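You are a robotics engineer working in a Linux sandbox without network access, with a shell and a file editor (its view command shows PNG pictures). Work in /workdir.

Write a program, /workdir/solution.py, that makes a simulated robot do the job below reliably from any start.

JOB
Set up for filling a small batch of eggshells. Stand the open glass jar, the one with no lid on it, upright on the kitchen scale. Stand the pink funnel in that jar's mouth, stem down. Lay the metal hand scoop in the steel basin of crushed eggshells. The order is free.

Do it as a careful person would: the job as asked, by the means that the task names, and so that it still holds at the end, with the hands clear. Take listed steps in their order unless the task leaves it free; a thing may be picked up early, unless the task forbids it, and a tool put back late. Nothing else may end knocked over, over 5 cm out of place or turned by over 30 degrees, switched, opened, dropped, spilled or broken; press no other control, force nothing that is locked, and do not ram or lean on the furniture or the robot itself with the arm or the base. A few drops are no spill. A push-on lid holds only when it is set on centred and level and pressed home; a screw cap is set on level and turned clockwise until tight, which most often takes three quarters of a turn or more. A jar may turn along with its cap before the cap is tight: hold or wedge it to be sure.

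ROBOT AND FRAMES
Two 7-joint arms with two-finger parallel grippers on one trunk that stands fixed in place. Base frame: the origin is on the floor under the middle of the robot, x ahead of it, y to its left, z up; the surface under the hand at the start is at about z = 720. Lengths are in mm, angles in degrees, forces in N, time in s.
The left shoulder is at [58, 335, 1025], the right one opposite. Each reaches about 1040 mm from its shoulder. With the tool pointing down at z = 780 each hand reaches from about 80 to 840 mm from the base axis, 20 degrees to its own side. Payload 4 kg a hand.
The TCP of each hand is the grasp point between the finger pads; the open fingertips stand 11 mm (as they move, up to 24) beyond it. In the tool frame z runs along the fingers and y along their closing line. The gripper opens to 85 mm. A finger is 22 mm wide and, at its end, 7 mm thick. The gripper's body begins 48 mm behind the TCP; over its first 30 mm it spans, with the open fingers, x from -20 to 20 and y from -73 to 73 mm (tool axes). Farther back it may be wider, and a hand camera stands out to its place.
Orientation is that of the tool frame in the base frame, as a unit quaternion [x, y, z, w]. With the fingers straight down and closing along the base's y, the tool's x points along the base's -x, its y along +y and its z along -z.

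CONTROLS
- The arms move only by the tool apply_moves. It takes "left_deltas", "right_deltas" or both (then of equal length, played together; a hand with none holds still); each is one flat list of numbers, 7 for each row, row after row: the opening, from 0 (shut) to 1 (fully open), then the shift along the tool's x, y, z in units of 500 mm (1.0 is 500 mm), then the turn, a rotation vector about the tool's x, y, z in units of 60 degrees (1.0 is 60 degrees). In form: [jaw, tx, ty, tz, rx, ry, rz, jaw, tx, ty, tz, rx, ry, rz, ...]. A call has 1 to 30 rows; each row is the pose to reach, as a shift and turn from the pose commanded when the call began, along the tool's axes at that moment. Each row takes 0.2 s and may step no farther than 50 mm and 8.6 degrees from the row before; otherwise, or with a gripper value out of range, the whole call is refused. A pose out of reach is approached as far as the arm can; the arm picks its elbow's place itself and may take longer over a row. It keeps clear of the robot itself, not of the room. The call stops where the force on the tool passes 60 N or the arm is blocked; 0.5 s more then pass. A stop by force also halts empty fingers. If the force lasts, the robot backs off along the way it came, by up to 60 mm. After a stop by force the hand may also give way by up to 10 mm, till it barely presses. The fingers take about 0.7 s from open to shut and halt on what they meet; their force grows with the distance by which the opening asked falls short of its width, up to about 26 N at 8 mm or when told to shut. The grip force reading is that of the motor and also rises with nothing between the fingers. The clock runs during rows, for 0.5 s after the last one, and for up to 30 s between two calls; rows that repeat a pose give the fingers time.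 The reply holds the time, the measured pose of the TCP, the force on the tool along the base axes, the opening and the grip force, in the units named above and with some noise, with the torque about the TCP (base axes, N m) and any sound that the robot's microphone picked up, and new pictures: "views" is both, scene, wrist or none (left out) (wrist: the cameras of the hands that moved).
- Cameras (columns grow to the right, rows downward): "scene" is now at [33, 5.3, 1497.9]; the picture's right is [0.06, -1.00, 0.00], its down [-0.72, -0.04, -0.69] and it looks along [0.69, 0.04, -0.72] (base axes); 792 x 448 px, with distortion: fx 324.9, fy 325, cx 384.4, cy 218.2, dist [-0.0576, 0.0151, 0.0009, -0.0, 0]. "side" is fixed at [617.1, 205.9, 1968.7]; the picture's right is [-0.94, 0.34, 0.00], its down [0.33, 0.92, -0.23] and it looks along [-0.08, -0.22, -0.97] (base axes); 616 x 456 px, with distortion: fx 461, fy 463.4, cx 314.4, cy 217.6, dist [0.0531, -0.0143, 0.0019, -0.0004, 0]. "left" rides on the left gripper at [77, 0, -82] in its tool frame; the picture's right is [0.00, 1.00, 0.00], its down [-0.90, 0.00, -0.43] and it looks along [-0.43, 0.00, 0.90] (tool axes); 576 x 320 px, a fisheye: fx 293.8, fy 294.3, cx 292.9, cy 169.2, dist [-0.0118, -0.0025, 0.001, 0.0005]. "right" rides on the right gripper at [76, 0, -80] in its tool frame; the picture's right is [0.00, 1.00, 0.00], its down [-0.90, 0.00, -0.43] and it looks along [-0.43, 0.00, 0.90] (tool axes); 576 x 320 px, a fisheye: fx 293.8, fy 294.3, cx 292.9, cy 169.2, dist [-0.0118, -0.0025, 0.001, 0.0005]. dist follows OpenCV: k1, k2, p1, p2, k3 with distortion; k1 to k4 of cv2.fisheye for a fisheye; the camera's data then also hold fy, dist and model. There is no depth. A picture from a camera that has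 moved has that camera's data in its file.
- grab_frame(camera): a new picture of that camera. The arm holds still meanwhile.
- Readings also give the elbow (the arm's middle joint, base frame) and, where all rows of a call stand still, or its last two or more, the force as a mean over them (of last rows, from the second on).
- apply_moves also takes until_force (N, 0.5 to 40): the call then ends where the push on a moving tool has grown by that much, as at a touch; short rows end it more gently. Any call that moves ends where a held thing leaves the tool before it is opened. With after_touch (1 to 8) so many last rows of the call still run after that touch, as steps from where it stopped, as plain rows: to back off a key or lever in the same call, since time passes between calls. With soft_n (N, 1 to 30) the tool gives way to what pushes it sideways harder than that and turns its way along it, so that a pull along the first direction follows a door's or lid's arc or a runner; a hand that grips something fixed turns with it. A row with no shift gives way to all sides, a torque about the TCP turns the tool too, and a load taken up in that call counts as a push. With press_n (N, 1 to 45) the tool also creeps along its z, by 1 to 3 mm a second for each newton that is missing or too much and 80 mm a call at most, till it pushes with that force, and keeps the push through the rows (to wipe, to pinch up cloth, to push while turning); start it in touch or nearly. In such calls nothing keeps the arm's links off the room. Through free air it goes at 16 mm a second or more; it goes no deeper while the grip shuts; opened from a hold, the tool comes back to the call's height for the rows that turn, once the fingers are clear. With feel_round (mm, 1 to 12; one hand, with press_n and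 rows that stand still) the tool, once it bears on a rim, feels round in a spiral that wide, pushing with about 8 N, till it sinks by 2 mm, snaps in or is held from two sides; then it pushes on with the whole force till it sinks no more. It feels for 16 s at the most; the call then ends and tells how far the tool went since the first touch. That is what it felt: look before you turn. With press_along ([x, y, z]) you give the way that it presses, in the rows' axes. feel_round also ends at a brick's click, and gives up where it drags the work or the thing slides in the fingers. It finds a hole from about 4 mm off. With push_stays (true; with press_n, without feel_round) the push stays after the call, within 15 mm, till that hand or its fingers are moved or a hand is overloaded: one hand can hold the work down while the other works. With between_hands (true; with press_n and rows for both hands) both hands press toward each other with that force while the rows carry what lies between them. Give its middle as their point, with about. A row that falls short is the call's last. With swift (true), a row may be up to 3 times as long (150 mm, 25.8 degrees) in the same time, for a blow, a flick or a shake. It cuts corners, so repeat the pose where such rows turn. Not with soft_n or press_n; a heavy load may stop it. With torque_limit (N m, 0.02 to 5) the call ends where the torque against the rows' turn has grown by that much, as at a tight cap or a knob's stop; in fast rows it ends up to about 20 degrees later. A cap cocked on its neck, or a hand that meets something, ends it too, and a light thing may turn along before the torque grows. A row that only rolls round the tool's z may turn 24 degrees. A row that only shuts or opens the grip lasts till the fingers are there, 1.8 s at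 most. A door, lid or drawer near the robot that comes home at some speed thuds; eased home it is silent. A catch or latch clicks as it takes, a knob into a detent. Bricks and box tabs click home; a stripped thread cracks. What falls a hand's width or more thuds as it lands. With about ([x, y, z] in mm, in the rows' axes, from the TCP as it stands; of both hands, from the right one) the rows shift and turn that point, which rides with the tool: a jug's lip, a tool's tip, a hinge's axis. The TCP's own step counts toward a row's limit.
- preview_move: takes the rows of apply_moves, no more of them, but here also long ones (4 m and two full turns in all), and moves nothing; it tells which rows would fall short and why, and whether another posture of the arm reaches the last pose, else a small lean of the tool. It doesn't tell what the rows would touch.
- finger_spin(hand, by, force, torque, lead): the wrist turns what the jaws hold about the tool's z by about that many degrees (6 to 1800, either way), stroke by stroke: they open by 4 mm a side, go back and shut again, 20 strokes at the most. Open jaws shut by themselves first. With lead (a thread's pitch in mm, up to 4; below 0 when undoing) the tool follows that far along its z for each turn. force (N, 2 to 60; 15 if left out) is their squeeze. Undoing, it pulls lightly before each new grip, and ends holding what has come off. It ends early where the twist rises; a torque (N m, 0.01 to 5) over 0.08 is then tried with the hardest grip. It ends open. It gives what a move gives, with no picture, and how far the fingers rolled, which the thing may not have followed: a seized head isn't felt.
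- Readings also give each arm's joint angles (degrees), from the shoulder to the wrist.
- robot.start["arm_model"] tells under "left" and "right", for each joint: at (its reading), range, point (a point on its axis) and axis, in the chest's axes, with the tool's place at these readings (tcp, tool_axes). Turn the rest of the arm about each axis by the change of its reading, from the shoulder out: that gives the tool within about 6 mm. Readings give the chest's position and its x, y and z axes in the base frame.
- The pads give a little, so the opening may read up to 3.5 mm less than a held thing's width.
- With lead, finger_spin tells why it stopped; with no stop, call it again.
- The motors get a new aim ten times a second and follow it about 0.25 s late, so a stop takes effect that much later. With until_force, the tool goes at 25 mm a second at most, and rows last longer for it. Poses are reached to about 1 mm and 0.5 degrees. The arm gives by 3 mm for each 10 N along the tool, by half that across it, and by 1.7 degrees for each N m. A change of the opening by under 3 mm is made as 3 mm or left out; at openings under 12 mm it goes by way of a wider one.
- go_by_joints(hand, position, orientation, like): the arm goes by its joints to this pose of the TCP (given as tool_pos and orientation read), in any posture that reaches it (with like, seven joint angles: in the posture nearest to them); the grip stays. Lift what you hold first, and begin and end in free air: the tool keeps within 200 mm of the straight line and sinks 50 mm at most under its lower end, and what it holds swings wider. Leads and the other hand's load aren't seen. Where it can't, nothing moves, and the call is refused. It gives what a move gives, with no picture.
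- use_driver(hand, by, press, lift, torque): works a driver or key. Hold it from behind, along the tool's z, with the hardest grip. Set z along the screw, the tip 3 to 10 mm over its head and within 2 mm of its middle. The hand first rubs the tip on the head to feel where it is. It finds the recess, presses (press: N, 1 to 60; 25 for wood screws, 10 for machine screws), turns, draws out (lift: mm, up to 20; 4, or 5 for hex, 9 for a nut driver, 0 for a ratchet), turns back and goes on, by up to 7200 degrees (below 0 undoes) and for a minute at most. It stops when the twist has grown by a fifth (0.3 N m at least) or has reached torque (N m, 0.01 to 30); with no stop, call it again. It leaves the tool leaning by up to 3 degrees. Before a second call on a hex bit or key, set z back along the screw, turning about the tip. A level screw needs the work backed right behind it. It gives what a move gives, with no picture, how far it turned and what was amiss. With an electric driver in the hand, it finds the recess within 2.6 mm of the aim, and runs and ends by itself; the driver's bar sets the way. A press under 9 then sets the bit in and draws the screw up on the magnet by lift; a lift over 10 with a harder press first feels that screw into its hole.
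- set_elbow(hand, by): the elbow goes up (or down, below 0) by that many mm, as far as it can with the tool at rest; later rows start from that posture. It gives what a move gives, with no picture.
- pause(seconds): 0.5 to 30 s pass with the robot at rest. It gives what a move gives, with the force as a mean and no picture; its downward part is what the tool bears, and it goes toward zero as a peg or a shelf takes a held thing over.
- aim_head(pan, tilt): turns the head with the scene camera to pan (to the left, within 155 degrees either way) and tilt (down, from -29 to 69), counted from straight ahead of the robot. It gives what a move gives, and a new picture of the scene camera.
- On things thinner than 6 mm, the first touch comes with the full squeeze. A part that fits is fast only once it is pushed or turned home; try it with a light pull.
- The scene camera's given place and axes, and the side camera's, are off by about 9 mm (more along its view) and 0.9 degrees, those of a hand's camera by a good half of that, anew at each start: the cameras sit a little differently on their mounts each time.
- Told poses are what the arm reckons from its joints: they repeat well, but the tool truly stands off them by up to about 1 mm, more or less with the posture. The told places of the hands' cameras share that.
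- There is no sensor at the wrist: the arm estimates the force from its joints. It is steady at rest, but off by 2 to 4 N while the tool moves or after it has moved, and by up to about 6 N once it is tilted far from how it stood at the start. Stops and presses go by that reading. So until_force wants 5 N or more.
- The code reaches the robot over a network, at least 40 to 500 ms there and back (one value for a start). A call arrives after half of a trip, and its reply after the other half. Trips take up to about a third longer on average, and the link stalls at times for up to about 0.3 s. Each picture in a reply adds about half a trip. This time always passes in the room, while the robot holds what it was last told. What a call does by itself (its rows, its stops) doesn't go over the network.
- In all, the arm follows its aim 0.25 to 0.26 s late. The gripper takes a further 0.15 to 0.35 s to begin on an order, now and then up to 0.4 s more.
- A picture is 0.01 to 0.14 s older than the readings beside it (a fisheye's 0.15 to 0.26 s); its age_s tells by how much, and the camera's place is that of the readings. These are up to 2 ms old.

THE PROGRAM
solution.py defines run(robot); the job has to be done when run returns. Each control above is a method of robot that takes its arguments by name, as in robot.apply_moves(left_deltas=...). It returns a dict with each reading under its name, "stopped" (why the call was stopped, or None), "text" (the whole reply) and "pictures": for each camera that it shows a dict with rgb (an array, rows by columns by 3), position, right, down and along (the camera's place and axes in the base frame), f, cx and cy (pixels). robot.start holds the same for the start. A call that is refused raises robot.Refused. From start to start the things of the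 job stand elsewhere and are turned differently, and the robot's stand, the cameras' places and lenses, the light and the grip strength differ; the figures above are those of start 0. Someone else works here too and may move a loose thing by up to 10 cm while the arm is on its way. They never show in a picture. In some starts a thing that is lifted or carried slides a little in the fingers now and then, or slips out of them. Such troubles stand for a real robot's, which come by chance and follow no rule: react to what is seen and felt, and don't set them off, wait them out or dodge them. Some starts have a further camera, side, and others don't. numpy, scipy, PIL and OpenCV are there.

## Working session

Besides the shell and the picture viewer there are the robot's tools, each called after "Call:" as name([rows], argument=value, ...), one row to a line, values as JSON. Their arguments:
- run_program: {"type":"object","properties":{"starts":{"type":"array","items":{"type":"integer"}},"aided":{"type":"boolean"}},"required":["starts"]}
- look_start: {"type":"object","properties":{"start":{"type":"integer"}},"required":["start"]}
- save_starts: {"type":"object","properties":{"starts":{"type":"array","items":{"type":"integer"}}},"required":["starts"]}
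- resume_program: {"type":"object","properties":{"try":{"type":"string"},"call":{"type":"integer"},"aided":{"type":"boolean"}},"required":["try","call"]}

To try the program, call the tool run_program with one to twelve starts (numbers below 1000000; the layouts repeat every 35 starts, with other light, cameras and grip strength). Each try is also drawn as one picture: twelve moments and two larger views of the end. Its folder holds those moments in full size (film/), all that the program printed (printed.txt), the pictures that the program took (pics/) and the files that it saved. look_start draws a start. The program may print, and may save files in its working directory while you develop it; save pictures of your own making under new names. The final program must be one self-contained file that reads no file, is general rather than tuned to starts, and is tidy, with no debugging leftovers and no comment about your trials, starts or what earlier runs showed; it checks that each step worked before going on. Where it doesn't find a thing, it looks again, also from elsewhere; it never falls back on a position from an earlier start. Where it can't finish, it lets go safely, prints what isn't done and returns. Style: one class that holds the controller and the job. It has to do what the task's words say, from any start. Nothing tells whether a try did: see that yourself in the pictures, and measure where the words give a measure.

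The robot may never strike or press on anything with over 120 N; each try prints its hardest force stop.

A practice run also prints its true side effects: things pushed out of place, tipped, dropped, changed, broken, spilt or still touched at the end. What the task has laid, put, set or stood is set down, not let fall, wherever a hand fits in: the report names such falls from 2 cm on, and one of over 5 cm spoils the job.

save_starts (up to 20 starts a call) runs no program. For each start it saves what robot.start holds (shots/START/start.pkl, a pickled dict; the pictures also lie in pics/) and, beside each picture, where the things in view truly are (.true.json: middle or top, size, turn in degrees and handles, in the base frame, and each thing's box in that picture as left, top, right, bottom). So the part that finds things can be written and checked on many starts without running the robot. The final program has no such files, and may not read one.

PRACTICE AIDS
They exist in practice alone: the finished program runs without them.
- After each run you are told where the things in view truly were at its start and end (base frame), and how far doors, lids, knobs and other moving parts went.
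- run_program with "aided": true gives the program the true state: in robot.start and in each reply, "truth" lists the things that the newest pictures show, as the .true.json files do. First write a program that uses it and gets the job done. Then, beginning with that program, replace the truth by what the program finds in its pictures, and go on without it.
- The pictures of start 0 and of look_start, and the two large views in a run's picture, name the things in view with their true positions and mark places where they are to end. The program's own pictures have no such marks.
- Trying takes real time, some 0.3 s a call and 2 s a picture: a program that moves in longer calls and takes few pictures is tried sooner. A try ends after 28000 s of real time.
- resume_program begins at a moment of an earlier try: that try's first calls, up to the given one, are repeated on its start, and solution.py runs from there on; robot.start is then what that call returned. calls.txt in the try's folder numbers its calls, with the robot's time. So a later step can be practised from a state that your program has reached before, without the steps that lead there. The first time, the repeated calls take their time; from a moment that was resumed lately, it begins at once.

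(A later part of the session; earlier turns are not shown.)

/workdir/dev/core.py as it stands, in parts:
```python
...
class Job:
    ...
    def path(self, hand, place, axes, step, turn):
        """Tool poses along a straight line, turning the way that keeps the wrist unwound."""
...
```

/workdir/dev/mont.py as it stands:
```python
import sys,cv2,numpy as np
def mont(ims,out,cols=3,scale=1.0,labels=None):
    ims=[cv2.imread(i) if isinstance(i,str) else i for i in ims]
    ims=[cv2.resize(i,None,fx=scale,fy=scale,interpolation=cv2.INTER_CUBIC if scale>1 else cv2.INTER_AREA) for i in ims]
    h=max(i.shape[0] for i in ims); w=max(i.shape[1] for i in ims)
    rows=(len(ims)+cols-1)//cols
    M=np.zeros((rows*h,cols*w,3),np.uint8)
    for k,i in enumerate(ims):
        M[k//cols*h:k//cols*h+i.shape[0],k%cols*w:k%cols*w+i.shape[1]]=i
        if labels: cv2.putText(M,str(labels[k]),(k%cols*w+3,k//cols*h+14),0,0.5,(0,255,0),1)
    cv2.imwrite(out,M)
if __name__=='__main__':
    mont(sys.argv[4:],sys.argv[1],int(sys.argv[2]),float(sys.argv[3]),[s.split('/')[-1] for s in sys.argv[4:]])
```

```bash
cd /workdir && for s in 0 19 24 29 7 21; do echo "== $s"; grep FIND runs/010_start$s/dbg.txt | grep -v "radi\|scale\|basin" | awk '{$1=""; print}' | sed 's/ 0\. / /g; s/fish//' | cut -c1-110 | { case $s in 0) grep jar | head -5;; 24) grep funnel | head -8;; 21) grep funnel | head -4;; *) grep scoop | tail -6;; esac; }; done; echo; grep -B3 -A12 "jaw right 0.0" runs/010_start24/dbg.txt | cut -c1-230 | head -24
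```

```text
== 0
 [10] jar  [ 363.3 -185.3 720. 0. ] 0.64 [358.0, -185.0, 799.0] -4.0 0
 [12] jar  [ 361.8 -185.9 720. 0. ] 0.67 [358.0, -185.0, 799.0] -4.0 0
 [14] jar  [ 365.5 -190.5 720. 0. ] 0.02 [402.0, -252.0, 799.0] -5.0 0
 [21] jar  [ 407.4 -253.9 720. 0. ] 0.59 [402.0, -252.0, 799.0] -5.0 0
 [23] jar  [ 405.4 -253.3 720. 0. ] 0.57 [402.0, -252.0, 799.0] -5.0 0
== 19
 [120] scoop  [ 326.5 325.5 745. -151.2 1. ] 0.55 [333.0, 334.0, 741.0] -148.0 0
 [127] scoop  [ 335. 333.2 745. -148. 10. ] 0.72 [333.0, 334.0, 741.0] -148.0 0
 [129] scoop  [ 335.2 334.2 745. -147.2 15. ] 0.51 [333.0, 334.0, 741.0] -148.0 0
 [132] scoop  [ 333.2 333. 745. -148.2 9. ] 0.63 [333.0, 334.0, 741.0] -148.0 0
 [134] scoop  [ 332.5 331.2 745. -149.5 7. ] 0.59 [333.0, 334.0, 741.0] -148.0 0
 [136] scoop  [ 324. 323.2 745. -152. -1. ] 0.54 [333.0, 334.0, 741.0] -148.0 0
== 24
 [47] funnel  [455.2 177.5 904. -12. -8.8] 0.74 [460.0, 158.0, 834.0] -90.0 0
 [50] funnel  [468. 173. 904. 2.6 -2.1] 0.76 [460.0, 158.0, 834.0] -90.0 0
 [54] funnel  [455.2 177.8 904. -11.6 -9.9] 0.74 [460.0, 158.0, 834.0] -90.0 0
 [57] funnel  [468.5 173. 904. 3.6 -2.2] 0.77 [460.0, 158.0, 834.0] -90.0 0
 [61] funnel  [455.2 178.5 904. -12. -9. ] 0.76 [460.0, 158.0, 834.0] -90.0 0
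 [64] funnel  [461.5 174.8 904. -3.4 -3.8] 0.77 [460.0, 158.0, 834.0] -90.0 0
 [66] funnel  [464. 169. 904. -0.9 0.9] 0.73 [460.0, 158.0, 834.0] -90.0 0
 [72] funnel  [455. 177.8 904. -12.9 -8.6] 0.76 [460.0, 158.0, 834.0] -90.0 0
== 29
 [110] scoop  [ 338. 545.8 745. -174.8 -13.5] 0.66 [352.0, 552.0, 741.0] -174.0 0
 [117] scoop  [ 351.5 549.2 745. -173. 7. ] 0.68 [352.0, 552.0, 741.0] -174.0 0
 [119] scoop  [ 350.8 550. 745. -172.8 13. ] 0.66 [352.0, 552.0, 741.0] -174.0 0
 [122] scoop  [ 350.5 549.8 745. -173.2 11.5] 0.70 [352.0, 552.0, 741.0] -174.0 0
 [124] scoop  [ 350.2 549.8 745. -172.8 10. ] 0.64 [352.0, 552.0, 741.0] -174.0 0
 [126] scoop  [ 341. 546.8 745. -174. 4. ] 0.65 [352.0, 552.0, 741.0] -174.0 0
== 7
 [110] scoop  [349.5 336.8 745. 124.5 2. ] 0.68 [359.0, 325.0, 741.0] 123.0 0
 [117] scoop  [358.2 327.5 745. 125. 10.5] 0.69 [359.0, 325.0, 741.0] 123.0 0
 [119] scoop  [362.2 327. 745. 124.2 11.5] 0.60 [359.0, 325.0, 741.0] 123.0 0
 [122] scoop  [360. 327.2 745. 124.2 11. ] 0.61 [359.0, 325.0, 741.0] 123.0 0
 [124] scoop  [356. 331. 745. 124.2 2.5] 0.60 [359.0, 325.0, 741.0] 123.0 0
 [126] scoop  [341.8 347.5 745. 124. 1. ] 0.67 [359.0, 325.0, 741.0] 123.0 0
== 21
 [30] funnel  [510.2 73.5 904. -8.2 -6.9] 0.76 [510.0, 58.0, 834.0] -90.0 0
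 [33] funnel  [515.8 74. 904. 2.6 -3.6] 0.74 [510.0, 58.0, 834.0] -90.0 0
 [35] funnel  [512. 69.8 904. -1.9 -0.9] 0.71 [510.0, 58.0, 834.0] -90.0 0
 [41] funnel  [505.8 75.5 904. -13.5 -8.8] 0.75 [510.0, 58.0, 834.0] -90.0 0

FIND [14] jar fish [ 711.7 -255.2  720.     0.     0.     0. ] 0.72 [709.0, -256.0, 799.0] 142.0 0
  [15] t35.6 r to [ 707. -256.  875.] err [0.2 0.1 0.7] F [0.8, 1.1, -0.6] o 85.3 J [ 2 42 -8 83  9 34 -6] 5  
FIND [16] jar fish [ 711.1 -255.2  720.     0.     0.     0. ] 0.67 [709.0, -256.0, 799.0] 142.0 0
  [17] jaw right 0.0 74.5 23.8 HELD [  1.6   1.  -78.4] 0 720.0
  [18] t39.3 r to [ 707. -257.  917.] err [-0.2  1.3 -1.8] F [0.5, 1.1, -3.6] o 71.3 J [ 1 39 -8 80  8 40 -6]    HELD [  1.8   0.7 -82.6] 0 754.0
  [19] t41.0 r to [ 548. -257.  917.] err [74.   1.3 -0.6] F [1.3, 0.7, 0.7] o 21.2 J [ 2 29 -8 98  8 31 -8]  stopped in row 5 (right hand): the held thing left the tool; the comma  HELD [  61.     1.7 -117.8] 0 720.0
  [20] jaw right 1.0 85.3 0.0
  [21] t45.8 r to [ 622. -256.  956.] err [ 0.1 -0.3  0.7] F [2.4, -1.1, 0.3] o 85.3 J [ 1 26 -9 95  7 38 -7]   
  [22] t47.2 r to [ 622. -256. 1008.] err [ 0.   0.3 -0.3] F [0.8, 1.0, 0.1] o 85.3 J [  1  23 -10  89   6  46  -6]   
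  [23] t50.0 r to [ 330. -450. 1100.] err [-0.1 -0.2  0.2] F [1.8, -0.6, 0.1] o 85.3 J [-18  -2   6  99   0  84   1]   
FIND [24] jar radi [474.5 -43.7 738.    0.    0.    0. ] 0.15 [683.0, -254.0, 799.0] 142.0 0
FIND [25] jar radi [ 688.5 -253.9  720.     0.     0.     0. ] 0.53 [683.0, -254.0, 799.0] 142.0 0
  [26] t55.7 r to [ 658. -257. 1000.] err [0.2 0.7 0.9] F [0.3, 1.8, 0.3] o 85.3 J [ 1 26 -8 87  6 42 -4]   
FIND [27] jar fish [ 685.9 -252.9  720.     0.     0.     0. ] 0.67 [683.0, -254.0, 799.0] 142.0 0
  [28] t57.7 r to [ 682. -253.  935.] err [-0.3 -0.2 -0.3] F [0.6, 0.6, -0.1] o 85.3 J [ 2 36 -8 81  6 45 -4]   
FIND [29] jar fish [ 685.9 -252.9  720.     0.     0.     0. ] 0.69 [683.0, -254.0, 799.0] 142.0 0
--
FIND [31] jar fish [ 685.6 -252.8  720.     0.     0.     0. ] 0.70 [683.0, -254.0, 799.0] 142.0 0
  [32] t62.9 r to [ 682. -253.  875.] err [0.2 0.5 0.2] F [1.0, 0.6, 0.5] o 85.3 J [ 3 40 -6 84  7 37 -5] 5  
FIND [33] jar fish [ 685.2 -252.8  720.     0.     0.     0. ] 0.68 [683.0, -254.0, 799.0] 142.0 0
  [34] jaw right 0.0 74.2 23.5 HELD [  1.3   0.4 -78.8] 0 720.0
  [35] t67.2 r to [ 682. -255.  918.] err [ 0.   1.8 -2.3] F [1.2, 1.3, -3.4] o 71.3 J [ 3 37 -7 82  6 43 -4]    HELD [  1.3   1.6 -82.5] 0 754.0
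  [36] t69.4 r to [ 549. -255.  918.] err [-0.1 -0.5  0.4] F [0.7, 2.1, -2.7] o 71.3 J [  3  22  -7 108   7  31  -7]    HELD [  0.4   0.9 -82.2] 0 757.0
  [37] t72.4 r to [549. -51. 918.] err [-1.2  0.9 -0.9] F [1.6, 0.8, -2.9] o 71.3 J [ 20  30 -14  96  13  37 -10]    HELD [  1.5   1.6 -81.9] 0 755.0
```

```bash
cd /workdir && grep -A16 "jaw right 0.0 [2-9]\." runs/010_start15/dbg.txt | cut -c1-230 | head -20; echo; grep -A12 "jaw left 0.0" runs/010_start1/dbg.txt | cut -c1-230
```

```text
  [37] jaw right 0.0 4.0 20.8 HELD [ 40.5  37.6 -79.8] 1 762.0
  [38] t86.6 r to [418. 117. 974.] err [-0.4 -0.9 -1.3] F [0.1, -0.2, -0.8] o 3.7 J [ 42  40 -17  64  10  77 -96]    HELD [ 38.9  35.5 -81.5] 3 814.0
  [39] t89.0 r to [ 418.  117. 1054.] err [-0.1  1.   0.2] F [0.0, 1.0, -1.8] o 3.7 J [ 44  39 -16  50   9  91 -95]    HELD [ 38.6  34.6 -82. ] 3 895.0
  [40] t91.0 r to [ 443.   50. 1070.] err [ 0.1 -0.6  0.4] F [0.1, 0.6, -1.0] o 3.7 J [ 35  33 -18  58   9  90 -89]    HELD [ 38.8  34.7 -82.4] 4 911.0
  [41] t94.0 r to [ 492.  -85. 1070.] err [-0.4  0.2  0.2] F [0.3, 1.1, -1.3] o 3.7 J [ 23  26 -11  68   5  86 -93]    HELD [ 49.2  17.  -82.2] 4 911.0
FIND [42] funnel fish [ 551.7  -60.4 1075.2    0.    -1.9   -9.8] 0.64 [541.0, -68.0, 988.0] -113.0 4
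  [43] t96.3 r to [ 489.  -77. 1070.] err [ 0.3  0.2 -0.1] F [0.5, 0.9, -2.7] o 3.7 J [ 16  25 -14  72  -4  81 -88]    HELD [ 47.   30.6 -78.9] 8 906.0
  [44] t98.8 r to [489. -77. 971.] err [-0.1  0.2 72.7] F [0.2, -0.2, 0.1] o 3.7 J [ 16  25 -13  76  -4  76 -87] 5 stopped in row 8 (right hand): the force on the tool changed by as muc  HELD [ 47.4  30.6 -79.6] 8 880.0
  [45] t100.0 r to [ 489.  -77. 1048.] err [ 0.2 -0.3  0.7] F [1.3, 0.0, -0.3] o 3.7 J [ 16  25 -13  76  -4  77 -87]    HELD [ 47.2  30.9 -79.3] 8 885.0
  [46] t101.6 r to [489. -77. 971.] err [-0.1 -0.2 71.9] F [-1.3, 0.3, -1.1] o 3.7 J [ 16  25 -13  77  -4  76 -87] 5 stopped in row 4 (right hand): the force on the tool changed by as muc  HELD [ 47.4  32.  -78.8] 9 878.0
  [47] t102.8 r to [ 489.  -77. 1047.] err [-0.   0.1 -1.3] F [0.7, 0.6, -1.5] o 3.7 J [ 16  25 -13  76  -4  76 -87]    HELD [ 46.4  31.9 -79.5] 9 880.0
  [48] t104.3 r to [489. -77. 971.] err [-0.1 -0.  72.1] F [-0.2, 0.2, -0.1] o 3.7 J [ 16  25 -13  76  -4  76 -87] 5 stopped in row 3 (right hand): the force on the tool changed by as muc  HELD [ 47.4  31.8 -79. ] 9 878.0
  [49] t105.5 r to [ 489.  -77. 1047.] err [ 0.2 -0.3 -1.2] F [0.5, 0.9, -1.5] o 3.7 J [ 16  25 -13  76  -4  76 -87]    HELD [ 46.2  32.1 -78.8] 9 880.0
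  [50] t106.7 r to [ 489.  -77. 1043.] err [ 0.1 -0.3  0.8] F [0.4, -0.6, -0.6] o 3.7 J [ 16  25 -13  76  -4  76 -87] 8   HELD [ 46.3  32.1 -79.8] 9 878.0
  [51] t108.0 r to [ 489.  -77. 1046.] err [ 0.4  0.  -1. ] F [0.4, -0.3, -0.5] o 3.7 J [ 16  25 -13  76  -4  76 -87] 8   HELD [ 46.   31.9 -79.5] 9 879.0
  [52] t109.2 r to [ 489.  -77. 1043.] err [0.3 0.  0.7] F [0.0, -0.8, 0.0] o 3.7 J [ 16  25 -13  76  -4  76 -87] 8   HELD [ 46.1  32.  -79.5] 9 878.0
  [53] t110.4 r to [ 489.  -77. 1048.] err [-0.9  0.  -0.3] F [0.7, 0.2, -1.9] o 3.7 J [ 16  25 -13  76  -4  77 -87] 8   HELD [ 46.1  31.9 -79. ] 9 882.0
--
  [76] jaw right 0.0 2.8 19.6 HELD [ 37.6  35.7 -81. ] 3 759.0
  [77] t170.2 r to [418. 116. 976.] err [-0.1  0.2 -2.3] F [1.0, 0.1, -2.5] o 2.5 J [ 46  41  -9  60   4  81 -92]    HELD [ 35.7  32.5 -82.7] 6 811.0

  [70] jaw left 0.0 18.7 19.5 HELD [-11.5  46.2  -8. ] 0 720.0
  [71] t153.0 l to [374. 160. 779.] err [0.  0.1 0.1] F [-0.4, 1.1, -1.1] o 18.7 J [ 10  33 -10 131 -43  12 -78]    HELD [-12.5  44.1 -19.1] 11 719.0
  [72] t155.5 l to [374. 160. 925.] err [-0.1  0.3 -0.1] F [-1.4, 1.9, -0.6] o 18.5 J [  25   11    9  122  -23   42 -102]    HELD [-11.4  37.9 -34.9] 28 819.0
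  [74] t164.0 l to [556. 211. 925.] err [-0.2 -0.5  0.4] F [-0.9, -0.4, -2.2] o 18.5 J [  8  38 -25  82  32  71  59]    HELD [ -2.2 -38.4 -36.4] 29 816.0
  [75] t167.1 l to [738. 262. 895.] err [-0.9  0.6 -1.2] F [-2.1, -0.9, -1.0] o 18.0 J [  7  62 -21  36  34  86  80]    HELD [ -6.5 -42.5 -25.8] 20 810.0
  [76] t169.7 l to [738. 262. 865.] err [ 0.8 -0.   0. ] F [-2.4, 1.9, 0.4] o 18.0 J [  6  64 -21  38  34  83  79] 5   HELD [ -7.2 -44.9 -14. ] 12 815.0
  [78] t177.1 l to [738. 262. 796.] err [ 1.5 -0.2 23. ] F [-1.9, 2.2, 5.5] o 18.0 J [  6  66 -20  42  34  77  77] 5 stopped in row 10 (left hand): the force on the tool changed by as muc  HELD [ -6.9 -41.7   9. ] 21 769.0
  [79] jaw left 0.5 42.5 0.1
  [80] t181.5 l to [740. 262. 860.] err [-1.3 -0.9 -3.7] F [-0.5, 1.0, -1.7] o 42.7 J [  6  64 -20  39  33  82  79]   
  [81] t183.9 l to [ 712.  268. 1008.] err [-0.  -0.5 -0.7] F [-0.1, 0.7, -1.5] o 42.7 J [  8  55 -20  29  32  98  85]   
  [82] t188.4 l to [ 330.  450. 1100.] err [-0.7 -1.1  1.4] F [-0.9, 0.5, 0.2] o 85.2 J [-26  -2  -2  99   0  84   1]   
  [84] t191.0 l to [ 330.  450. 1100.] err [0.2 0.4 0.1] F [-1.5, 0.6, 0.8] o 85.2 J [-26  -2  -2  99   0  83   1]   
mount {'left': array([ -0.1,   0.4, -11.6]), 'right': array([ 1.6,  4.8, -0.1])} head [6.9 9.1 0. ] time 191.0
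```

```bash
cd /workdir && ls runs/010_start24/pics | grep right.png | tr '\n' ' '; ls runs/010_start15/pics | grep right.png | tr '\n' ' '; grep -n "" runs/010_start15/calls.txt | sed -n 40,44p | cut -c1-100; python3 - <<'EOF'
import sys,glob; sys.path.insert(0,'/workdir/dev')
from mont import mont
g=lambda s:sorted(glob.glob(f'/workdir/runs/010_start{s}/pics/*_right.png'))
mont([g(24)[11],g(24)[12],g(15)[12],g(15)[13],g(7)[7],g(7)[12]],'/workdir/v.png',3,1,[f[-13:] for f in [g(24)[11],g(24)[12],g(15)[12],g(15)[13],g(7)[7],g(7)[12]]])
EOF
```

```text
000_right.png 008_right.png 012_right.png 014_right.png 017_right.png 019_right.png 032_right.png 035_right.png 037_right.png 040_right.png 050_right.png 057_right.png 058_right.png 061_right.png 066_right.png 067_right.png 070_right.png 074_right.png 075_right.png 078_right.png 080_right.png 087_right.png 088_right.png 091_right.png 093_right.png 100_right.png 101_right.png 104_right.png 000_right.png 008_right.png 012_right.png 015_right.png 017_right.png 020_right.png 029_right.png 036_right.png 037_right.png 040_right.png 043_right.png 045_right.png 053_right.png 087_right.png 088_right.png 091_right.png 093_right.png 096_right.png 103_right.png 113_right.png 40:40 91.0 s apply_moves
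41:41 94.0 s apply_moves
42:42 94.3 s grab_frame
43:43 96.3 s apply_moves
44:44 98.8 s apply_moves
```

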